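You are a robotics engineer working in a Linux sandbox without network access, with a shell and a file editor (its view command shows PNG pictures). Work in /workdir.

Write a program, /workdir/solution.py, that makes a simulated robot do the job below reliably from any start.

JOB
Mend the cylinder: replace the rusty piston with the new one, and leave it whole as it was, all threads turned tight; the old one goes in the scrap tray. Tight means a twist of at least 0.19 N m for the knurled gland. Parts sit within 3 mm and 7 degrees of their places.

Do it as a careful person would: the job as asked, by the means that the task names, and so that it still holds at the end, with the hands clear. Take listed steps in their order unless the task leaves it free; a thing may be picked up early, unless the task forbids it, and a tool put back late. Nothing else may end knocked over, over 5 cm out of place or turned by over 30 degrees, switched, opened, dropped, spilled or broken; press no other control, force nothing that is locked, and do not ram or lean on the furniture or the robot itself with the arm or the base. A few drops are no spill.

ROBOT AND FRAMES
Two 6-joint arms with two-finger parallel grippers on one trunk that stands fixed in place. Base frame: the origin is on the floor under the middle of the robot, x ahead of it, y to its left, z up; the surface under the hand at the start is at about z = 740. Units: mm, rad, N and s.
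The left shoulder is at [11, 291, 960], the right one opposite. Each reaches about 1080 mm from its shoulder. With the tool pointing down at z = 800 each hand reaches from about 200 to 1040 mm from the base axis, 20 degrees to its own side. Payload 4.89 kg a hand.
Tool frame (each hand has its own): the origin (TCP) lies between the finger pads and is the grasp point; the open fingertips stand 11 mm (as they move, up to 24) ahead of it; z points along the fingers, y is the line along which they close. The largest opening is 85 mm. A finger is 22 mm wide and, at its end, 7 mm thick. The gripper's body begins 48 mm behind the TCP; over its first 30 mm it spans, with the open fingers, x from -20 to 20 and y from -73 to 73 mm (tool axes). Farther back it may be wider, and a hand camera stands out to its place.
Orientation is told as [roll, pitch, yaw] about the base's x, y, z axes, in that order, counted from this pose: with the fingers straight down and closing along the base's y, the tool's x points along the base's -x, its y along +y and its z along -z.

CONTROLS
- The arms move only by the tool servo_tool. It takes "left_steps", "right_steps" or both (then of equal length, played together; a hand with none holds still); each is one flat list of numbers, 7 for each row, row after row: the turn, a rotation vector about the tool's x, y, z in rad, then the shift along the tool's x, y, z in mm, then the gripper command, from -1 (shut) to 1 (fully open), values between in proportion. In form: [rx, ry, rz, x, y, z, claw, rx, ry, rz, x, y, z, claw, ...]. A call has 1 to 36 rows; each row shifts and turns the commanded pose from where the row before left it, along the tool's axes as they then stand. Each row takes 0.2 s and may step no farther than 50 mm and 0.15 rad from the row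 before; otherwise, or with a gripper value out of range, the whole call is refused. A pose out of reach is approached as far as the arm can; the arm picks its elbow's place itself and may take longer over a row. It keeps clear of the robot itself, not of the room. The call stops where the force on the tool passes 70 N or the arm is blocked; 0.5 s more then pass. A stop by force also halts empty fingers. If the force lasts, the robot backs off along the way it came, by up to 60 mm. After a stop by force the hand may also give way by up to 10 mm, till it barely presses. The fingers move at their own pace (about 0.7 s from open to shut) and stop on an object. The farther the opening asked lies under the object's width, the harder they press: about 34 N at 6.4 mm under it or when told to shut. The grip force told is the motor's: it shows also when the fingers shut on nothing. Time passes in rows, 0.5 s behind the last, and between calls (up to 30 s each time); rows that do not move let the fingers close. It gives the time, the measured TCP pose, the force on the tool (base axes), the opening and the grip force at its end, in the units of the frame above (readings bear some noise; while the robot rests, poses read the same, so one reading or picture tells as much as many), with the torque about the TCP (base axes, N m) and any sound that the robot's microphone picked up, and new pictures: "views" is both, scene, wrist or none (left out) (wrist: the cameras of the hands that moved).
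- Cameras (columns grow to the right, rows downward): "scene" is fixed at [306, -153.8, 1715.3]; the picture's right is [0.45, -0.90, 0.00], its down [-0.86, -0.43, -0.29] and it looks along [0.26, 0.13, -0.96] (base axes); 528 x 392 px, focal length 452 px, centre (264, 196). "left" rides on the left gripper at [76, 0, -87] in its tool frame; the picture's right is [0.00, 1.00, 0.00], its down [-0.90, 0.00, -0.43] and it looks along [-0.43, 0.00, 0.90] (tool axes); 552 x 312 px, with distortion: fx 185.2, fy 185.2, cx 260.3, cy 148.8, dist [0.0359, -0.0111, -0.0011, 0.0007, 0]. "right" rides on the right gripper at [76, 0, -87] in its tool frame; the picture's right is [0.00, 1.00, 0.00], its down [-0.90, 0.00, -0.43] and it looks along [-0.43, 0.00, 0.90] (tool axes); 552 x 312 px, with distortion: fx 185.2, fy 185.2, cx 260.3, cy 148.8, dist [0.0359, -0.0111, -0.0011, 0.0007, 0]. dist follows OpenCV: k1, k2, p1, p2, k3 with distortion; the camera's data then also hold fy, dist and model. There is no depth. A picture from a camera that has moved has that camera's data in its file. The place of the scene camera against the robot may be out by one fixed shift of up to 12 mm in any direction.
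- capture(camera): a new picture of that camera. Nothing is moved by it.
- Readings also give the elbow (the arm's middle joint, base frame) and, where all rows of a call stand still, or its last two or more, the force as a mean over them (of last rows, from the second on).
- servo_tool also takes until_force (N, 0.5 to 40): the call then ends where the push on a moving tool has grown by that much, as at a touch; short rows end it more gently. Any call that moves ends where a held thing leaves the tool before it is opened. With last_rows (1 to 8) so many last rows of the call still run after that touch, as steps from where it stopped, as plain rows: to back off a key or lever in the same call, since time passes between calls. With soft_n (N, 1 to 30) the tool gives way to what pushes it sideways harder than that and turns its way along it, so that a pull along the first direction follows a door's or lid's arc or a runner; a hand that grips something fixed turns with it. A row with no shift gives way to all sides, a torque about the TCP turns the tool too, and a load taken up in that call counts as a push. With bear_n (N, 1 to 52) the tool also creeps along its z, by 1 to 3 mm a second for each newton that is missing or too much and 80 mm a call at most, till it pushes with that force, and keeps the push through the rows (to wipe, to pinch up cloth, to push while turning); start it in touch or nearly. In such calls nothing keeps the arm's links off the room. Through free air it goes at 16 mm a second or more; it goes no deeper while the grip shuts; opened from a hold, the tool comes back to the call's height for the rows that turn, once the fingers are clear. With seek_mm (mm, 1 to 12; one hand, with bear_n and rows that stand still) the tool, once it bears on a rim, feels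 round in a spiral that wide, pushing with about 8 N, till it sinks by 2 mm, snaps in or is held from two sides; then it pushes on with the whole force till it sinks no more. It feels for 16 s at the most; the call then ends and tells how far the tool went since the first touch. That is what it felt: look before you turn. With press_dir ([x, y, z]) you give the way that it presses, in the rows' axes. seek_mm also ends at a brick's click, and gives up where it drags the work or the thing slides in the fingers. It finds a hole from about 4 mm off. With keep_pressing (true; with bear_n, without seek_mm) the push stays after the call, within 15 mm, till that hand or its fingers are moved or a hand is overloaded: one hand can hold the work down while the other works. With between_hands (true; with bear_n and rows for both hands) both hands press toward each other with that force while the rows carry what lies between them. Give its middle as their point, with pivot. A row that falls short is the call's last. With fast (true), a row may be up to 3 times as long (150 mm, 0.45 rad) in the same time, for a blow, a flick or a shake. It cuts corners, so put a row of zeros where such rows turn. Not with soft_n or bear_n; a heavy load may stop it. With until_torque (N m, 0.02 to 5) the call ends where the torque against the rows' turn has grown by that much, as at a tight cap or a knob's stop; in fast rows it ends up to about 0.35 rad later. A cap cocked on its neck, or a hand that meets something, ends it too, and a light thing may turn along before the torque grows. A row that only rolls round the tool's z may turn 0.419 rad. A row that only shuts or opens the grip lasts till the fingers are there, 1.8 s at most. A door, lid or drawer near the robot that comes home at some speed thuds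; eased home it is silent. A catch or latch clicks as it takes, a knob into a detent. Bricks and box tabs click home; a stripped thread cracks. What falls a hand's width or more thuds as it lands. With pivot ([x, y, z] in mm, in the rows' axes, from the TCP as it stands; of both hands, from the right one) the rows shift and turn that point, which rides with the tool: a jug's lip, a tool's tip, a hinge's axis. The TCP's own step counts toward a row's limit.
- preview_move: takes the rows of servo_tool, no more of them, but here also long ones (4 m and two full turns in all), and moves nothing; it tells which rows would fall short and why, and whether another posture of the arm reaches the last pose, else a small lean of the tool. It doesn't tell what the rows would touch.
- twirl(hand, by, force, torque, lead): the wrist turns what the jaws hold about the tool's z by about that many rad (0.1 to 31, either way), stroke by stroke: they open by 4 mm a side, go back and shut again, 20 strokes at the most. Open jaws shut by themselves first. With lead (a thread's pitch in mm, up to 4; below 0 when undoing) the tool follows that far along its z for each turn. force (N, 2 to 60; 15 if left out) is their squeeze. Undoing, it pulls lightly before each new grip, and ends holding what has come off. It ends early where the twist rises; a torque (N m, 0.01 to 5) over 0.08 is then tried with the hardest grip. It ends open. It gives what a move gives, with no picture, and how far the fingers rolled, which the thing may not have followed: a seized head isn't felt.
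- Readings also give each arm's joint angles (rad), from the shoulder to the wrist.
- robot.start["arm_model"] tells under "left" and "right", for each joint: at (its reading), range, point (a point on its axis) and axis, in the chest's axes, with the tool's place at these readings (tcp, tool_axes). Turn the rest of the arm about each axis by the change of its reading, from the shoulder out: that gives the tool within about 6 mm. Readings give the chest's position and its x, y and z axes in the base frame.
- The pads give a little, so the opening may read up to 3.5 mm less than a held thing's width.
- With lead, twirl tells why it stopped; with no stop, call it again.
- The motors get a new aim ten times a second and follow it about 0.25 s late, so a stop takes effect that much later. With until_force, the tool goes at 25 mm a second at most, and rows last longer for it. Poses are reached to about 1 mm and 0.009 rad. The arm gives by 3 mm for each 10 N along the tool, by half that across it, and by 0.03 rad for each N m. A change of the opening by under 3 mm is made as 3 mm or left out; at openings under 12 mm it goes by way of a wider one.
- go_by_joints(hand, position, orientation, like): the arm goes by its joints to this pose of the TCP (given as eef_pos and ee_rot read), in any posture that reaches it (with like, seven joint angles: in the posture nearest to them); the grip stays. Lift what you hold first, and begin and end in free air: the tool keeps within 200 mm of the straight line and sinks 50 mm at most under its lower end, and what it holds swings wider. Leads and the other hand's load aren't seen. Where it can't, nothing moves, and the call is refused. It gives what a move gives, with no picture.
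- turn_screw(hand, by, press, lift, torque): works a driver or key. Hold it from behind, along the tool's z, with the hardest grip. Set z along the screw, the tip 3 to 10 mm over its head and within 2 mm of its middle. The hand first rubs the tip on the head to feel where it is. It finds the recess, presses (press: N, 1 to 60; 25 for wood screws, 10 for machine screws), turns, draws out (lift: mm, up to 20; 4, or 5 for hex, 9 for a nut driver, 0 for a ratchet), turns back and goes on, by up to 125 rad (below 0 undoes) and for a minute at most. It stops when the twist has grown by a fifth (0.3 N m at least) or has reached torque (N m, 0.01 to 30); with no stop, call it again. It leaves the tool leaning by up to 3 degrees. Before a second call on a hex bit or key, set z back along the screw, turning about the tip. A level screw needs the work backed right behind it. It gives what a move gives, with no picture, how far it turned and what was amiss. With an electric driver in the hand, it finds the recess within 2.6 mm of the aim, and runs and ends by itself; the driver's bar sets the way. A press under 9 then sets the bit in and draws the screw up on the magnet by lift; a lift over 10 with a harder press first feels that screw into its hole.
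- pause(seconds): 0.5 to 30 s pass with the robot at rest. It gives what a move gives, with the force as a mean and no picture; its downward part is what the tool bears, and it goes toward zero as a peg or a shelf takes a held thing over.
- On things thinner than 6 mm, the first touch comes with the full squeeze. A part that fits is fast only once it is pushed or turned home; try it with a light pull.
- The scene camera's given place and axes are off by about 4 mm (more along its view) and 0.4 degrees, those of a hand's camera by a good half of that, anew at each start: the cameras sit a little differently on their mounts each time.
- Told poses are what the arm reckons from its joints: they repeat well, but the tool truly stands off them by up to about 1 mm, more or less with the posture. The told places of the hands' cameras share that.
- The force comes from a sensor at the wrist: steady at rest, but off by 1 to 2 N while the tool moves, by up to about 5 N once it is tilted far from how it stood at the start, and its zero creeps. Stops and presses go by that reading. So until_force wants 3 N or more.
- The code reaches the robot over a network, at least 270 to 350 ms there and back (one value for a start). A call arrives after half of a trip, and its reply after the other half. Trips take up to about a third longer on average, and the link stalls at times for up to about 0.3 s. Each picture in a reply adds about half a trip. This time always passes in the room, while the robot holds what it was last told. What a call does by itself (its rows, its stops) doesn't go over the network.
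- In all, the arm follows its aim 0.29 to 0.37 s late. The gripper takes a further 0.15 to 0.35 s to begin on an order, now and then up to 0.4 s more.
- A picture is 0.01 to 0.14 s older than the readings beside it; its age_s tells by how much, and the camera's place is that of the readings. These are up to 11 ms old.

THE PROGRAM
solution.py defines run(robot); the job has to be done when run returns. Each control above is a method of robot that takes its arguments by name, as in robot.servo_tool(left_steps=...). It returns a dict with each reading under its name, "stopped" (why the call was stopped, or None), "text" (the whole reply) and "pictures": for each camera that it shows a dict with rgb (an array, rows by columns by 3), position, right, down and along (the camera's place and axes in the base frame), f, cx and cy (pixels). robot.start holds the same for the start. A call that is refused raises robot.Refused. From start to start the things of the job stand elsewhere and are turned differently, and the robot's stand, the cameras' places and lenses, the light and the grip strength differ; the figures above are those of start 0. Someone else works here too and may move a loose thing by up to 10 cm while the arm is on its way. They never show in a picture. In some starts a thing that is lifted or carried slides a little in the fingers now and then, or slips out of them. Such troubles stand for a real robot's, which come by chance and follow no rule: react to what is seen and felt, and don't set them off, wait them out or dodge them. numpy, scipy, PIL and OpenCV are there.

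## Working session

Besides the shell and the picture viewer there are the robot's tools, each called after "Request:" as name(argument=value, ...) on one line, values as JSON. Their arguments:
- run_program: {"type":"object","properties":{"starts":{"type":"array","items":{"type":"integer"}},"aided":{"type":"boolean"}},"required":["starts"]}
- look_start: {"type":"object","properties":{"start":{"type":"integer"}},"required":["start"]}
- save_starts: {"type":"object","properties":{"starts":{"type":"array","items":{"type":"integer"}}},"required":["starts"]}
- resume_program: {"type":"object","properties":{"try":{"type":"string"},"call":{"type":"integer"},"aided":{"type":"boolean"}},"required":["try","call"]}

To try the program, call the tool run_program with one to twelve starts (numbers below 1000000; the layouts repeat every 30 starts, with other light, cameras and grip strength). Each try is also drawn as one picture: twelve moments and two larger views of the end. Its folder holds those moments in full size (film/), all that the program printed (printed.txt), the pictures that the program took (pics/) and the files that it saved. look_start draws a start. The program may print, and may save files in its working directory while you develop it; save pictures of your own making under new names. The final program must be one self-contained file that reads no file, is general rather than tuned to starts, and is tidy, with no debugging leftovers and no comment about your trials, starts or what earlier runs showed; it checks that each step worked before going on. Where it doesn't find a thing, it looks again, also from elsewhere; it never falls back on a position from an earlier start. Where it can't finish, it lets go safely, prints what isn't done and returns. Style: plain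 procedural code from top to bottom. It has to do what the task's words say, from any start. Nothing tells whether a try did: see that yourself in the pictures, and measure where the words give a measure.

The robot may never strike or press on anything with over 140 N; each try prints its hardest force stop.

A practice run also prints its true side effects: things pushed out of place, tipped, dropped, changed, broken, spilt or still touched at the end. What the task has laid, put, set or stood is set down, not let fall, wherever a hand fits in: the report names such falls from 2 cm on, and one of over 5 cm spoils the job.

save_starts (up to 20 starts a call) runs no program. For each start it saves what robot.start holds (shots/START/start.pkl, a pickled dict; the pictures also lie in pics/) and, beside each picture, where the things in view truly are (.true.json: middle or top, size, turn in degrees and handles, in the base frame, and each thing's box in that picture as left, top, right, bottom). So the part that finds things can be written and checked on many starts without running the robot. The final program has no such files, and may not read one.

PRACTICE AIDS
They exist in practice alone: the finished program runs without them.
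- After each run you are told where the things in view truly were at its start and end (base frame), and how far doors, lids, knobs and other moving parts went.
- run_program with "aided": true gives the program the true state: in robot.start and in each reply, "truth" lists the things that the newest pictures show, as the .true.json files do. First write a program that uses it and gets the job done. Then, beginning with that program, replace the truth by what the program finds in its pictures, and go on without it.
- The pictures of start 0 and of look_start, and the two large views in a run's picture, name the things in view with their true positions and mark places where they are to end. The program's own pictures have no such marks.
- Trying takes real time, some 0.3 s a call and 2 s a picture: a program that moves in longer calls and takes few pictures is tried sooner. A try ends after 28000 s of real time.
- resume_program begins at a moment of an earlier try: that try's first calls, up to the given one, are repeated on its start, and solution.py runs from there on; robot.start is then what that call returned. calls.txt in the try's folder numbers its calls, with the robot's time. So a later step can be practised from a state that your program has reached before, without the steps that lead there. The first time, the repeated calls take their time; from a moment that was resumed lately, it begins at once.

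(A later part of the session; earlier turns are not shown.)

```bash
cd /workdir && ls dev && cat dev/build.sh && cat dev/a_vision.py
```

```text
a_vision.py
b_motion.py
build.sh
c_job.py
ds.py
e1.py
e2.py
e3.py
e4.py
e5.py
e6.py
e7.py
e8.py
e9.py
ed.py
hook.py
lib0.py
lib1.py
mont.py
mounts.pkl
old
old2
ov.py
p1.py
p10.py
p2.py
p3.py
p4.py
p5.py
p6.py
p7.py
p8.py
p9.py
sol_015.py
sol_021.py
sum.sh
t1.py
t2.py
t3.py
t4.py
t5.py
t6.py
t7.py
t8.py
v1.py
vis.py
x1.py
x2.py
x3.py
x4.py
x5.py
#!/bin/sh
cd /workdir; cat dev/a_vision.py dev/b_motion.py dev/c_job.py "$@" > solution.py; python3 -c "import ast;ast.parse(open('solution.py').read())" && wc -l solution.py
"""Mend the air cylinder: swap the rusty piston for the new one.

The right hand does the work and its camera does the looking. The guard and the gland come
off and are set aside, the pistons are swapped, the stop sleeve moves over to the new piston,
the gland and the guard go back on, and the rusty piston goes in the scrap tray.

A "place" is [x, y, z, yaw, tilt] of the middle of a thing's foot. Units: mm, rad, N, N m.
"""
from collections import namedtuple
from itertools import product

import cv2
import numpy as np
from scipy.ndimage import map_coordinates
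from scipy.spatial.distance import cdist
from scipy.spatial.transform import Rotation as Rot

TABLE = 740.0
TRAVEL = 935.0                      # height at which an empty hand clears all the parts
SHOULDER = np.array([60.0, -420.0])
CAMERA = np.array([76.0, 0, -87])   # in tool axes
PARKED = np.array([450.0, 520, 1120])
LOOKOUTS = np.array([(470, -40, 1130), (520, -260, 1070), (480, 170, 1070),
                     (370, -80, 1070), (640, -40, 1080), (560, -540, 1070)])
GRID = np.mgrid[220:940:5, -800:500:5].astype(float)
SPOTS = GRID.reshape(2, -1).T       # where things are looked for and set down
ANYWHERE = np.ones(len(SPOTS), bool)
DOWN = np.diag([-1.0, 1.0, -1.0])
X, Y, Z, YAW, TILT = np.eye(5)
LEAN = np.pi / 6                    # a hand that leans this much gets past a rod and reaches farther
CORE = 10.5                         # from a part's foot to the middle of its widest drum
GAP = 24.0                          # by how much the open fingers are wider than a part
THREAD = 18.7                       # turn of the gland from resting on the barrel to tight
TIGHT = 0.33                        # twist to end on: the 0.19 asked for, thread friction and a margin
SEEN = 0.3                          # least contrast that counts as seeing a thing
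SCREWED = ("barrel", 76)            # how the gland sits when it is on its thread

hand = {}                           # the right hand: its readings, its aim and what it holds
where = {}                          # loose thing -> place
riding = {}                         # part -> (what it sits on, height above that one's foot)
paper = np.zeros(len(SPOTS))        # for each spot, how high a leaflet stands there
bare = np.zeros(len(SPOTS), bool)   # for each spot, whether it was last seen as bare mat


class Stuck(Exception):
    """A step could not be done."""


class Dropped(Exception):
    """The held part has left the fingers."""


# ---------------------------------------------------------------- shapes

def prism(corners, bottom, top):
    """Edge samples of an upright prism: point, normals of the two faces that meet there, weight."""
    ahead = np.roll(corners, -1, axis=0)
    width = np.linalg.norm(ahead - corners, axis=1)
    ones = np.ones(len(corners))
    side = np.cross(np.c_[ahead - corners, 0 * ones], [0, 0, 1]) / width[:, None]
    behind = np.roll(side, 1, axis=0)
    bend = np.maximum(np.linalg.norm(np.cross(side, behind), axis=1), 0.1)
    edges = [np.c_[(corners + ahead) / 2, z * ones, side, np.outer(ones, [0, 0, up]), width]
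             for z, up in ((bottom, -1), (top, 1))]
    levels = int(np.ceil((top - bottom) / 8))
    pitch = (top - bottom) / levels
    edges += [np.c_[corners, (bottom + pitch * (level + 0.5)) * ones, side, behind, pitch / bend]
              for level in range(levels)]
    return np.vstack(edges)


def drum(radius, bottom, top):
    angles = np.arange(24) * np.pi / 12
    return prism(radius * np.c_[np.cos(angles), np.sin(angles)], bottom, top)


def block(length, width, height):
    corners = np.array([[-1, -1], [1, -1], [1, 1], [-1, 1], [-1, -1]]) * [length / 2, width / 2]
    sides = [np.linspace(a, b, 10, endpoint=False) for a, b in zip(corners, corners[1:])]
    return prism(np.vstack(sides), 0, height)


PLATE, TUBE, TRAY = block(84.5, 68.5, 10), drum(23, 10, 88), block(97, 168, 30)
CAP, KNURL, BOSS, RING = drum(9.4, 1.5, 22), drum(28, 1, 20), drum(12.8, 22, 30), drum(13.7, 1, 19.5)
HEAD, CROWN, ROD = drum(20, 1.5, 19.5), drum(18.8, 18.5, 19.5), drum(5.6, 40, 125.5)

SOLIDS = {"barrel": [PLATE, TUBE], "tray": [TRAY], "guard": [CAP], "gland": [KNURL, BOSS], "sleeve": [RING],
          "rusty piston": [HEAD, ROD], "new piston": [HEAD, ROD]}

# The ways a thing can rest on the table: its tilt, the height of its foot, and how it looks then.
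# A look is a list of solids, each with its colour and its share of the score.
Rest = namedtuple("Rest", "tilt height look")
RESTS = {
    "barrel": [Rest(0, 0, [(PLATE, "dull", 1)])],
    "tray": [Rest(0, 0, [(TRAY, "red", 1)])],
    "guard": [Rest(0, 0, [(CAP, "red", 1), (drum(6, 22, 23), "dark", -0.3)]),
              Rest(np.pi / 2, 9.5, [(CAP, "red", 1)]),
              Rest(np.pi, 23, [(CAP, "red", 0.8), (drum(6, 0, 1), "dark", 0.3)])],
    "gland": [Rest(0, 0, [(KNURL, "dull", 0.5), (BOSS, "yellow", 0.5)]),
              Rest(np.pi / 2, 28, [(KNURL, "dull", 0.7), (BOSS, "yellow", 0.3)]),
              Rest(np.pi, 31, [(KNURL, "dull", 0.7)])],
    "sleeve": [Rest(0, 0, [(RING, "yellow", 1)]), Rest(np.pi / 2, 14, [(RING, "yellow", 1)])],
    "rusty piston": [Rest(0, 0, [(HEAD, "dull", 0.5), (ROD, "rust", 0.5)]),
                     Rest(1.69, 21.8, [(HEAD, "dull", 0.5), (ROD, "rust", 0.5)])],
    "new piston": [Rest(0, 0, [(HEAD, "dull", 0.5), (CROWN, "white", 0.5)]),
                   Rest(1.69, 21.8, [(HEAD, "dull", 0.6), (ROD, "solid", 0.4)])],
}
WHOLE = Rest(0, 0, [(PLATE, "dull", 0.4), (drum(12.8, 98, 106), "yellow", 0.35), (drum(9.4, 131, 152), "red", 0.3)])

# What shows of a part that sits on or in the cylinder.
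SIGNS = {
    "guard": [(CAP, "red", 1)],
    "gland": [(drum(12.8, 29, 30), "yellow", 1)],
    "sleeve": [(drum(13.7, 15, 19.5), "yellow", 2.5)],
    "rusty piston": [(drum(5.6, 70, 125.5), "rust", 2)],
    "new piston": [(drum(5.6, 105, 125.5), "solid", 1.6)],
}

# width: across the grip; grip: height of the TCP above the part's foot; girth: of its widest drum;
# slide: how far it can slide down in the fingers and still be held;
# entry, seat: height of its foot above the table where it meets the cylinder and where it is let go.
PARTS = {
    "guard": dict(width=19, grip=27, girth=19, slide=20, entry=148, seat=130),
    "gland": dict(width=56, grip=28, girth=56, slide=25, entry=138, seat=80.5),
    "sleeve": dict(width=28, grip=30, girth=28, slide=18, entry=148, seat=81),
    "rusty piston": dict(width=12, grip=95, girth=39, slide=55, entry=88, seat=22),
    "new piston": dict(width=12, grip=95, girth=39, slide=55, entry=88, seat=22),
}


def turn_of(place):
    return Rot.from_euler("ZY", place[..., 3:]).as_matrix()


def place_of(name):
    if name not in riding:
        return where[name]
    carrier, height = riding[name]
    place = place_of(carrier)
    return place + np.r_[height * turn_of(place)[:, 2], 0, 0]


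def core_of(place):
    """The middle of a part's widest drum."""
    return place[:3] + CORE * turn_of(place)[:, 2]


def resting(spot, yaw=0.0, rest=Rest(0, 0, [])):
    """The place of a thing that rests on the table with its core over a spot."""
    back = CORE * np.sin(rest.tilt)
    return np.array([spot[0] - back * np.cos(yaw), spot[1] - back * np.sin(yaw), TABLE + rest.height, yaw, rest.tilt])


def base_of(name):
    """The loose thing that a part sits on, or else the part itself."""
    return base_of(riding[name][0]) if name in riding else name


def known(*but):
    """The things whose places are known, without the named ones and what sits on them."""
    return [name for name in [*where, *riding] if name not in but and base_of(name) in set(where) - set(but)]


def solids(names):
    """Points on each solid of these things."""
    return [edges[:, :3] @ turn_of(place_of(name)).T + place_of(name)[:3] for name in names for edges in SOLIDS[name]]


def obstacles(*but):
    return np.vstack(solids(known(*but)) + [np.c_[SPOTS, TABLE + paper][paper > 0][::5], np.zeros(3)])


def distances(spot):
    return np.linalg.norm(SPOTS - spot[:2], axis=1)


# ---------------------------------------------------------------- seeing

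def ramp(value, low, high):
    return np.clip((value - low) / (high - low), 0, 1)


def colours(rgb):
    """Soft colour masks. They are taken against the green mat, which cancels cast and exposure."""
    image = rgb.astype(np.float32) + 3
    r, g, b = image.transpose(2, 0, 1)
    greenness = np.where(g > 50, g * g / (r * b), 0)
    mat = np.median(image[greenness >= np.percentile(greenness, 65)], axis=0)
    r, g, b = (image / mat).transpose(2, 0, 1)
    warm, cool, light = (r - g) / (r + g), (b - g) / (b + g), (r + g + b) / 3
    solid = np.maximum(ramp(np.hypot(warm, cool), 0.025, 0.085), ramp(light, 0.45, 0.25))
    masks = {
        "solid": solid,
        "dull": solid * ramp(warm, 0.45, 0.33),
        "white": solid * ramp(light, 1.1, 1.7),
        "dark": ramp(r, 1.3, 0.8),
        "red": ramp(warm, 0.25, 0.48) * ramp(cool, -0.35, -0.2),
        "yellow": ramp(cool, -0.15, -0.4) * ramp(warm, 0.5, 0.4),
        "rust": ramp(warm, 0.08, 0.25) * ramp(warm, 0.55, 0.45) * ramp(cool, 0.0, -0.1),
    }
    return {name: cv2.GaussianBlur(mask, (0, 0), 1.1) for name, mask in masks.items()}


def snap(robot):
    picture = robot.capture(camera="right")["pictures"]["right"]
    return {**picture, **colours(picture["rgb"])}


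def pixels(view, points):
    x, y, z = ((points - view["position"]) @ np.c_[view["right"], view["down"], view["along"]]).T
    x, y = x / np.maximum(z, 1), y / np.maximum(z, 1)
    k1, k2, p1, p2, k3 = view["dist"]
    rr = np.minimum(x * x + y * y, 4)
    scale = 1 + rr * (k1 + rr * (k2 + rr * k3))
    u = view["cx"] + view["f"] * (x * scale + 2 * p1 * x * y + p2 * (rr + 2 * x * x))
    v = view["cy"] + view["fy"] * (y * scale + 2 * p2 * x * y + p1 * (rr + 2 * y * y))
    return np.array([v, u]) - 0.5


def shade(view, mask, points):
    """What a mask of the picture shows at these points; nan outside the picture."""
    return map_coordinates(mask, pixels(view, points), order=1, cval=np.nan)


def at_height(height):
    return np.c_[SPOTS, np.full(len(SPOTS), height)]


def depth_in(region):
    """For each spot, how far it lies inside a region of spots."""
    return 5 * cv2.distanceTransform(region.reshape(GRID.shape[1:]).astype(np.uint8), cv2.DIST_L2, 5).ravel()


def map_leaflets(picture):
    """Note where big white sheets stand; they lean back from their feet."""
    white = (colours(picture["rgb"])["white"] > 0.5).astype(np.uint8)
    white = cv2.morphologyEx(white, cv2.MORPH_OPEN, np.ones((2, 2)))
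    sheets = np.zeros(white.shape, np.float32)
    for outline in cv2.findContours(white, cv2.RETR_EXTERNAL, cv2.CHAIN_APPROX_SIMPLE)[0]:
        if cv2.contourArea(outline) > 3000:
            cv2.fillConvexPoly(sheets, cv2.convexHull(outline), 1)
    hidden = shade(picture, sheets, at_height(TABLE)) > 0.5
    paper[:] = np.minimum(4 * depth_in(hidden | (paper > 0)), 270)


def contrast(view, look, places, band=0.0):
    """For each place, how much more of its colours lies just inside the look's outlines than outside."""
    turns = turn_of(places)
    eyes = np.einsum("nji,nj->ni", turns, view["position"] - places[:, :3])
    total = 0
    for edges, colour, share in look:
        points, first, second, length = edges[:, :3], edges[:, 3:6], edges[:, 6:9], edges[:, 9]
        a = (points * first).sum(1) - eyes @ first.T
        b = (points * second).sum(1) - eyes @ second.T
        n, i = np.nonzero(a * b < 0)        # outline: one face looks toward the eye, the other away
        distance = np.linalg.norm(points[i] - eyes[n], axis=1)
        out = np.abs(b[n, i, None]) * first[i] + np.abs(a[n, i, None]) * second[i]
        size = np.linalg.norm(out, axis=1)
        out *= (np.maximum(band, 1.4 * distance / view["f"]) / size)[:, None]
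        out = np.einsum("nij,nj->ni", turns[n], out)
        at = np.einsum("nij,nj->ni", turns[n], points[i]) + places[n, :3]
        step = np.nan_to_num(shade(view, view[colour], at - out) - shade(view, view[colour], at + out))
        weight = length[i] * size / distance
        total += share * np.bincount(n, weight * step, len(places)) / np.bincount(n, weight, len(places))
    return total


def fit(view, look, place, spans):
    """The best place within about these spans of a guess, and its contrast."""
    grid = np.stack(np.meshgrid(*[np.linspace(-1, 1, 5)] * len(spans)), -1).reshape(-1, len(spans)) @ spans
    for scale in 0.55 ** np.arange(7):
        places = place + scale * grid
        scores = contrast(view, look, places, 3 * scale)
        place = places[scores.argmax()]
    return place, scores.max()


def search(view, name, rest, wanted):
    """The best place for a thing in one of its rests among the wanted spots, and its contrast."""
    mask = cv2.dilate(view[rest.look[0][1]], np.ones((5, 5)))
    alike = {"guard": ["tray"], "sleeve": ["gland"], "tray": []}.get(name, ["barrel", *PARTS])
    for points in solids(set(known(name)) & set(alike)):
        cv2.fillConvexPoly(mask, cv2.convexHull(pixels(view, points)[::-1].T.astype(np.int32)), 0)
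    spots = SPOTS[wanted & (shade(view, mask, at_height(core_of(resting(np.zeros(2), 0, rest))[2])) > 0.4)]
    if not len(spots):
        return np.zeros(5), 0.0
    if name not in PARTS:
        yaws = np.arange(14) * np.pi / 14
    elif 0 < rest.tilt < np.pi:
        yaws = np.arange(0, 2 * np.pi, 0.08 if "piston" in name else 0.3)
    else:
        yaws = [0]
    spans = [7 * X, 7 * Y] + [0.12 * YAW] * (len(yaws) > 1)
    places = np.array([resting(spot, yaw, rest) for spot in spots for yaw in yaws])
    scores = np.concatenate([contrast(view, rest.look, chunk, 4)
                             for chunk in np.array_split(places, 1 + len(places) // 2000)])
    found = []
    while len(found) < 4 and scores.max() > -1:
        best = places[scores.argmax()]
        found.append(fit(view, rest.look, best, spans))
        scores[np.linalg.norm(places[:, :2] - best[:2], axis=1) < 20] = -1
    return max(found, key=lambda item: item[1])
```

```bash
cd /workdir && cat dev/b_motion.py
```

```text
# ---------------------------------------------------------------- moving

def attitude(yaw, lean=0.0):
    """Tool axes; a positive lean tips the fingers forward and brings the camera down."""
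    return Rot.from_euler("ZY", [yaw, -lean]).as_matrix() @ DOWN


def yaw_range(spot):
    """The least and the greatest yaw that the hand can take over a spot."""
    x, y = spot[:2] - SHOULDER
    return np.arctan2(y, x) - np.arcsin(min(133 / np.hypot(x, y), 1)) + np.array([-2.8, 2.8])


def note(reply):
    """Take in a reply. The aim, from which rows count, is kept within the arm's play of the reading."""
    point = np.array(reply["right_eef_pos"], float)
    axes = Rot.from_euler("xyz", reply["right_ee_rot"]).as_matrix() @ DOWN
    stray = Rot.from_matrix(hand.get("aim_axes", axes) @ axes.T).as_rotvec()
    aim_axes = Rot.from_rotvec(np.clip(stray, -0.006, 0.006)).as_matrix() @ axes
    middle = reply["right_joint angles"][0]         # yaw at the middle of the wrist's travel
    yaw = np.arctan2(-aim_axes[0, 1], aim_axes[1, 1])
    hand.update(point=point, axes=axes, aim_axes=aim_axes, middle=middle,
                aim=point + np.clip(hand.get("aim", point) - point, -0.7, 0.7),
                yaw=middle + (yaw - middle + np.pi) % (2 * np.pi) - np.pi, lean=np.arcsin(-axes[2, 0]),
                push=reply["right_wrist_force"][2], twist=reply["right_torque"][2],
                opening=reply["right_opening"])


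def play(robot, rows, **options):
    """Run rows of [turn, shift]; gives why they were stopped, or None."""
    for first in range(0, len(rows), 36):
        batch = np.array(rows[first:first + 36], float)
        steps = np.c_[batch, np.full(len(batch), hand["jaws"] / 42.5 - 1)]
        reply = robot.servo_tool(right_steps=steps.ravel().tolist(), views="none", **options)
        for row in batch:
            hand["aim"] = hand["aim"] + hand["aim_axes"] @ row[3:]
            hand["aim_axes"] = hand["aim_axes"] @ Rot.from_rotvec(row[:3]).as_matrix()
        note(reply)
        if hand["held"] and hand["opening"] < min(hand["width"] - 6, 20):
            raise Dropped
        if "left the tool" in (reply["stopped"] or ""):     # the fingers may yet catch it by a narrower part
            return play(robot, [np.zeros(6)] * 2)
        if reply["stopped"]:
            return reply["stopped"]
    return None


def move(robot, point, yaw=None, lean=None, step=30.0, **options):
    """Go in a straight line; tells whether the touch that options ask for ended it."""
    if yaw is None:
        yaw, lean = hand["yaw"], hand["wanted_lean"]
    goal = np.r_[point, yaw, lean]
    hand["wanted_lean"] = lean
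    for _ in range(3):
        start = np.r_[hand["aim"], hand["yaw"], hand["lean"]]
        count = max(np.linalg.norm((goal - start)[:3]) / step, np.abs(goal - start)[3:].sum() / 0.13, 1)
        at, axes, rows = hand["aim"], hand["aim_axes"], []
        for pose in np.linspace(start, goal, int(np.ceil(count)) + 1)[1:]:
            turned = attitude(*pose[3:])
            rows.append(np.r_[Rot.from_matrix(axes.T @ turned).as_rotvec(), axes.T @ (pose[:3] - at)])
            at, axes = pose[:3], turned
        stopped = play(robot, rows, **options)
        if stopped and not options:
            raise Stuck(f"the arm was stopped ({stopped})")
        if stopped or np.linalg.norm(hand["point"] - point) < 2:
            return bool(stopped)
    if np.linalg.norm(hand["point"] - point) > 6:
        raise Stuck("a place is out of the arm's reach")
    return False


def shift_up(robot, by, **options):
    return move(robot, hand["aim"] + [0, 0, by], **options)


def roll(robot, by, **options):
    """Turn the upright hand about its axis, anticlockwise as seen from above."""
    count = max(int(np.ceil(abs(by) / 0.3)), 1)
    return play(robot, [np.zeros(6)] * (3 if options else 0) + [[0, 0, -by / count, 0, 0, 0]] * count, **options)


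def jaws(robot, opening):
    hand["jaws"] = opening
    play(robot, [np.zeros(6)])


def let_go(robot):
    """Open the fingers and rise clear of the parts."""
    hand.update(held=None, hold=np.zeros(3))
    jaws(robot, hand["width"] + GAP)
    shift_up(robot, max(TRAVEL - hand["aim"][2], 0), step=15)


def hover(robot, spot, yaw, lean=0.0, least=TRAVEL):
    """Rise above all that is in the way and bring the hand, or the foot of what it holds, over a spot."""
    things = obstacles(hand["held"])
    in_way = cdist(things[:, :2], np.linspace(hand["aim"][:2], spot, 40)).min(axis=1) < 50
    hang = hand["point"][2] - foot()[2] + (PARTS[hand["held"]]["slide"] if hand["held"] else 25)
    height = max(TRAVEL, things[in_way, 2].max(initial=TABLE) + hang + 6)
    if hand["aim"][2] < height - 2:
        shift_up(robot, height - hand["aim"][2], step=15)
    move(robot, np.r_[spot - (attitude(yaw, lean) @ hand["hold"])[:2], max(height, least)], yaw, lean)


def foot():
    """Where the foot of the held part is."""
    return hand["point"] + hand["axes"] @ hand["hold"]


def lower(robot, height, force=5.0):
    """Lower the held part's foot to a height, the last stretch slowly; tells whether it touched."""
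    drop = foot()[2] - height
    if drop > 30 and shift_up(robot, 26 - drop, until_force=force):
        return True
    return shift_up(robot, height - foot()[2], step=2, until_force=force)


def clasp(robot, point, yaw, lean, width):
    """Come down with open fingers and shut them; tells whether they hold something this wide."""
    hand.update(width=width, jaws=width + GAP)
    hover(robot, point[:2], yaw, lean)
    if move(robot, point, until_force=6):
        shift_up(robot, 4)
    if hand["point"][2] < point[2] + 14:
        jaws(robot, 0)
        if abs(hand["opening"] - width) < 4:
            return True
    let_go(robot)
    return False


def clearance(things, point, axes, width):
    """The room between some points and the hand, which is open round something this wide."""
    finger = (width + GAP) / 2
    balls = np.array([[x, side * y, z, radius] for side in (-1, 1) for x, y, z, radius in (
        (0, finger + 2, 10, 12), (0, finger + 12, -20, 16), (0, 52, -60, 22), (0, 15, -65, 22),
        (76, 20, -95, 26), (0, 0, -120, 45), (0, 0, -180, 50), (0, 20, -240, 55), (100, 30, -240, 60))])
    return (cdist(point + balls[:, :3] @ axes.T, things) - balls[:, 3:]).min()


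def roomy_yaw(point, hold, lean, width, *ignored):
    """The yaw nearest to straight ahead at which the hand, holding something at a point, has room."""
    things = obstacles(*ignored)

    def merit(yaw):
        axes = attitude(yaw, lean)
        return min(clearance(things, point - axes @ hold, axes, width), 15) - abs(yaw)

    return max(np.clip(np.arange(-1.5, 2.3, 0.25), *yaw_range(point)), key=merit)
```

```bash
cd /workdir && cat dev/c_job.py | head -330
```

```text
# ---------------------------------------------------------------- finding things

def look_from(robot, point):
    """A view of the table from high up."""
    hand["jaws"] = 85
    hover(robot, point[:2], 0.0, least=point[2])
    return snap(robot)


def look_round(robot, names, wanted, first=0):
    """Search the wanted spots of the table for things, from one lookout after another."""
    best = dict.fromkeys(names, SEEN)
    for point in np.roll(LOOKOUTS, -first, axis=0):
        view = look_from(robot, point)
        for name in names:
            for rest in [WHOLE] if name == "barrel" and "guard" in riding else RESTS[name]:
                place, score = search(view, name, rest, wanted & (paper == 0))
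                if score > best[name]:
                    best[name], where[name] = score, place
        if min(best.values()) > 0.45:
            return
    for name in names:
        if best[name] == SEEN:
            raise Stuck(f"the {name} is nowhere to be seen")


def look_twice(robot, name):
    """Two clear views of a thing from opposite sides; the errors of the camera cancel in their mean."""
    core, things = core_of(where[name]), obstacles(name)
    spot = SHOULDER + (core[:2] - SHOULDER) * min(1, 850 / np.linalg.norm(core[:2] - SHOULDER))

    def clear_sight(yaw):
        eyes = [np.r_[spot, TRAVEL] + attitude(turn) @ CAMERA for turn in (yaw, yaw + np.pi)]
        return min(cdist(np.linspace([core, core], eyes, 12)[2:].reshape(-1, 3), things).min(), 25)

    hand["jaws"] = 70
    hover(robot, spot, max(np.clip([-np.pi / 2, -1.0, -2.1, -0.5], *yaw_range(spot) - [0, np.pi]), key=clear_sight))
    first = snap(robot)
    roll(robot, np.pi)
    return first, snap(robot)


def locate(robot, name):
    """Measure where and how a loose thing rests; gives the two views of it."""
    wanted = distances(where[name]) < (np.inf if name in PARTS else 150) if name in where else ANYWHERE
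    for attempt in range(10):
        if name not in where:
            look_round(robot, [name], wanted, attempt)
        guess = core_of(where[name])[:2]
        views = look_twice(robot, name)
        fits = [[search(view, name, rest, distances(guess) < 30) for view in views] + [rest] for rest in RESTS[name]]
        (one, first), (two, second), rest = max(fits, key=lambda fit: fit[0][1] + fit[1][1])
        if first + second < 2 * SEEN or np.linalg.norm(core_of(one) - core_of(two)) > 22:
            wanted = wanted & (distances(guess) > (30 if max(first, second) < 0.4 else 10))
            del where[name]
            continue
        middle = (core_of(one) + core_of(two))[:2] / 2
        where[name] = resting(middle, (one if first > second else two)[3], rest)
        if np.linalg.norm(middle - guess) < 12:
            return views
    raise Stuck(f"the {name} can't be made out")


def find(robot, name):
    """Measure where a part is now: still on what it is thought to sit on, or else on the table."""
    if name in riding:
        base = base_of(name)
        views = locate(robot, base)
        scores = [fit(view, SIGNS[name], place_of(name), [2 * X, 2 * Y])[1] for view in views]
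        if where[base][4] or np.mean(scores) > SEEN:
            return
        del riding[name]
    locate(robot, name)


def is_below(robot, name):
    """Whether a thing that the hand has come to is still in its place."""
    place, score = search(snap(robot), name, RESTS[name][0], distances(where[name]) < 20)
    return score > SEEN / 2 and np.linalg.norm((place - where[name])[:2]) < 15


def room_on_table(robot):
    """For each spot, how far the mat is clear round it."""
    if not hand["held"]:
        view = look_from(robot, LOOKOUTS[0])
        bare[:] = shade(view, view["solid"], at_height(TABLE)) < 0.6
        edge = SPOTS[bare, 0].min()
        bare[:] &= ((SPOTS > [edge + 50, -480]) & (SPOTS < [900, 440])).all(axis=1)
    return depth_in(bare & (cdist(SPOTS, obstacles(hand["held"])[::4, :2]).min(axis=1) > 5))


def free_spot(robot):
    """A clear spot near the cylinder."""
    room = room_on_table(robot) * (distances(SHOULDER) < 780)
    return SPOTS[np.argmax(np.minimum(room, 80) - 0.08 * distances(where.get("barrel", hand["aim"])))]


def free_stretch(robot, name):
    """A clear spot, and a heading in which the hand has room to swing low over it."""
    room = room_on_table(robot)
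    things = obstacles(name)[::3]
    handy = room * (abs(distances(SHOULDER) - 550) < 100)
    choices = []
    for index in np.flatnonzero(handy > min(0.6 * handy.max(), 45))[::7]:
        spot = SPOTS[index]
        for heading in np.arctan2(*(spot - SHOULDER)[::-1]) + np.linspace(-1.1, 1.1, 7):
            ahead = np.array([np.cos(heading), np.sin(heading)])
            strip = min(room[distances(spot + far * ahead).argmin()] for far in (-60, 60, 110))
            gap = min(clearance(things, np.r_[spot, TABLE + 30], attitude(heading, lean), PARTS[name]["girth"])
                      for lean in (-1.0, 0.7))
            merit = min(room[index], 70) + min(strip, 50) + 2 * min(gap, 30)
            if np.linalg.norm(spot + 210 * ahead - SHOULDER) < 800 and ahead[1] > -0.3:
                choices.append((merit - 0.02 * np.linalg.norm(spot - where[name][:2]), *spot, heading))
    if not choices:
        raise Stuck(f"there is no room to stand the {name} up")
    _, *spot, heading = max(choices)
    return np.array(spot), heading


# ---------------------------------------------------------------- standing up what has toppled

def wrap(angle):
    return (angle + np.pi) % (2 * np.pi) - np.pi


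def pinch_of(width):
    """Where, in tool axes, the very tips of the fingers hold something this wide."""
    return np.array([-2.5, 0, 21 - 13 * (width / 85) ** 2])


def grips_on(name):
    """The ways to get hold of a toppled part: point, yaws and width."""
    place, girth = where[name], PARTS[name]["girth"]
    across = place[3] + np.array([0, np.pi])
    grips = [(core_of(place), across if place[4] < np.pi else np.arange(0, 6, 0.5), girth)]
    if "piston" in name:
        grips += [(place[:3] + far * turn_of(place)[:, 2], across, 12) for far in (60, 85, 110)]
    elif place[4] < np.pi:
        grips += [(core_of(place) + [0, 0, 1.5 * max(girth / 2 - 14, 0)], across + np.pi / 2, 2 * CORE)]
    return grips


def lay_out(robot, name, spot, heading, misses):
    """Carry a toppled part to a spot and lay it with its top toward a heading; tells whether it was gripped."""
    place, things = where[name], obstacles(name)
    turn = wrap(heading - place[3]) if place[4] < np.pi else 0.0
    choices = []
    for rank, (middle, yaws, width) in enumerate(grips_on(name)):
        for yaw, lean in product(wrap(yaws), (0, -0.35, 0.35, -0.7, 0.7)):
            axes, pinch = attitude(yaw, lean), pinch_of(width)[2]
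            point = middle - axes[:, 2] * (pinch - 0.2 * width)
            point[2] = max(point[2], TABLE + 1 + (pinch + 3.6) * np.cos(lean) + 11 * abs(np.sin(lean)))
            merit = min(clearance(things, point, axes, width), 12) - 6 * abs(lean) - 2 * rank - abs(yaw + turn / 2)
            wrist = (point - 242 * axes[:, 2])[:2]
            if yaw == np.clip(yaw, *yaw_range(wrist)) and 330 < np.linalg.norm(wrist - SHOULDER) < 900:
                choices.append((merit, point, yaw, lean, width))
    if len(choices) <= 2 * misses:
        raise Stuck(f"the {name} lies out of reach")
    _, point, yaw, lean, width = sorted(choices, key=lambda choice: -choice[0])[2 * misses]
    if not clasp(robot, point, yaw, lean, width):
        return False
    hand.update(held=name, hold=hand["axes"].T @ (np.r_[core_of(place)[:2], TABLE] - hand["point"]))
    last = np.clip(yaw + turn, *yaw_range(spot))
    set_down(robot, spot, last, lean)
    where[name] = resting(where[name], place[3] + last - yaw, Rest(place[4], place[2] - TABLE, []))
    return True


def tip_up(robot, name, heading):
    """Give a toppled part a quarter turn toward upright, by swinging the hand about its fingertips."""
    place, girth = where[name], PARTS[name]["girth"]
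    core, pinch = core_of(place), pinch_of(girth)
    rest = [rest for rest in RESTS[name] if rest.tilt < place[4]][-1]
    first, last = np.array([-0.6, 0.4]) * (place[4] - rest.tilt)
    if clasp(robot, core - attitude(heading, first) @ pinch, heading, first, girth):
        hand.update(held=name, hold=pinch)
        shift_up(robot, 25, step=10)
        move(robot, core + [0, 0, 35] - attitude(heading, last) @ pinch, heading, last)
        where[name] = resting(core, heading, rest)
        lower(robot, core_of(where[name])[2] - 8, 4)
        let_go(robot)


def stand_up(robot, name):
    spot, heading = free_stretch(robot, name)
    misses = 0
    for _ in range(8):
        place = where[name]
        askew = wrap(place[3] - heading) if place[4] < np.pi else 0.0
        if "piston" not in name:
            askew = wrap(2 * askew) / 2
        if abs(askew) > 0.4 or np.linalg.norm(core_of(place)[:2] - spot) > 30:
            misses = 0 if lay_out(robot, name, spot, heading, misses) else misses + 1
        else:
            tip_up(robot, name, heading + askew)
        locate(robot, name)
        if not where[name][4]:
            return
    raise Stuck(f"the {name} can't be stood up")


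# ---------------------------------------------------------------- handling parts

def grasp(robot, name, lean=0.0):
    """Shut the fingers on a part where it stands or sits."""
    part = PARTS[name]
    hold = attitude(0, lean).T @ [10 * np.sin(lean), 0, -part["grip"]]
    for _ in range(4):
        find(robot, name)
        base = base_of(name)
        if where[base][4]:
            stand_up(robot, base)
            continue
        point = place_of(name)[:3]
        yaw = roomy_yaw(point, hold, lean, part["width"], base)
        if clasp(robot, point - attitude(yaw, lean) @ hold, yaw, lean, part["width"]):
            return
    raise Stuck(f"the {name} can't be gripped")


def take(robot, name, lean=0.0):
    grasp(robot, name, lean)
    where[name] = place_of(name)
    riding.pop(name, None)
    hand.update(held=name, hold=hand["axes"].T @ (where[name][:3] - hand["point"]) * [1, 0, 1])


def set_down(robot, spot, yaw=None, lean=0.0):
    """Stand the held part on a spot or, if something is in the way there, on a free one."""
    name = hand["held"]
    for _ in range(3):
        if yaw is None:
            yaw = roomy_yaw(np.r_[spot, TABLE], hand["hold"], lean, hand["width"], name)
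        hover(robot, spot, yaw, lean)
        if lower(robot, TABLE - 15) and foot()[2] < TABLE + PARTS[name]["slide"] + 8:
            where[name] = resting(spot)
            let_go(robot)
            return
        bare[distances(spot) < 40] = False
        spot, yaw = free_spot(robot), None
    raise Stuck(f"the {name} can't be set down")


def set_aside(robot, name):
    spot = free_spot(robot)
    take(robot, name)
    set_down(robot, spot)


def seat_of(name):
    return ("new piston", 20) if name == "sleeve" else ("barrel", PARTS[name]["seat"])


def insert(robot, lean):
    """Lower the held part into or onto the cylinder, feeling round for the way; tells whether it is home."""
    name = hand["held"]
    part = PARTS[name]
    axis = where["barrel"][:2]
    yaw = roomy_yaw(np.r_[axis, TABLE + part["seat"]], hand["hold"], lean, part["width"], name, "barrel")
    hover(robot, axis, yaw, lean)
    if not is_below(robot, "barrel"):
        return False
    along, across = attitude(yaw)[:2, 0], attitude(yaw)[:2, 1]
    above = hand["aim"].copy()
    for a, b in ((0, 0), (2, 0), (-2, 0), (0, 2), (0, -2), (4, 0), (-4, 0)):
        move(robot, np.r_[above[:2] + a * along + b * across, hand["aim"][2]], yaw, lean)
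        sinks = name == "sleeve"        # the fingers can't follow it into the bore; it slides down the rod
        touched = lower(robot, TABLE + part["entry"] - 8, 7) or lower(robot, TABLE + part["seat"] - 10 * (not sinks))
        if foot()[2] < TABLE + part["entry"] - 8:
            return touched or sinks
        shift_up(robot, 24)
    return False


def install(robot, name, lean=0.0):
    if name == "sleeve" and riding.get(name) == seat_of(name):
        find(robot, name)
        if name in riding:
            return
    locate(robot, "barrel")
    take(robot, name, lean)
    if not insert(robot, lean):
        raise Stuck(f"the {name} doesn't go home")
    del where[name]
    riding[name] = seat_of(name)
    let_go(robot)
    find(robot, name)
    if name not in riding:
        raise Stuck(f"the {name} didn't stay on the cylinder")


def scrap(robot, name):
    locate(robot, "tray")
    tray = where["tray"]
    take(robot, name, LEAN)
    heading = np.arctan2(*(tray[:2] - SHOULDER)[::-1])
    hover(robot, tray[:2], heading, LEAN)
    if not is_below(robot, "tray"):
        raise Stuck("the tray has been moved")
    set_down(robot, tray[:2], heading, LEAN)
    find(robot, name)
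    if (abs((core_of(where[name]) - tray[:3]) @ turn_of(tray))[:2] > [35, 70]).any():
        raise Stuck(f"the {name} isn't in the tray")


# ---------------------------------------------------------------- the thread

def regrip(robot, yaw, height):
    """Let go of the gland, wind the wrist to a yaw and grip again; gives the twist read while free."""
    ease_off(robot)
    if hand["opening"] < 64:
        jaws(robot, 70)
    move(robot, np.r_[where["barrel"][:2], TABLE + height + PARTS["gland"]["grip"]], step=5)
    roll(robot, yaw - hand["yaw"])
    zero = hand["twist"]
    jaws(robot, 0)
    if abs(hand["opening"] - PARTS["gland"]["width"]) > 4:
        raise Stuck("the gland isn't between the fingers")
    return zero


def ease_off(robot):
    if hand["push"] > 3:
        play(robot, [[0, 0, 0, 0, 0, -0.45 * hand["push"]]])


def unscrew(robot):
    """Undo the gland. The barrel stands free, so the hand presses it on the table while it turns."""
```

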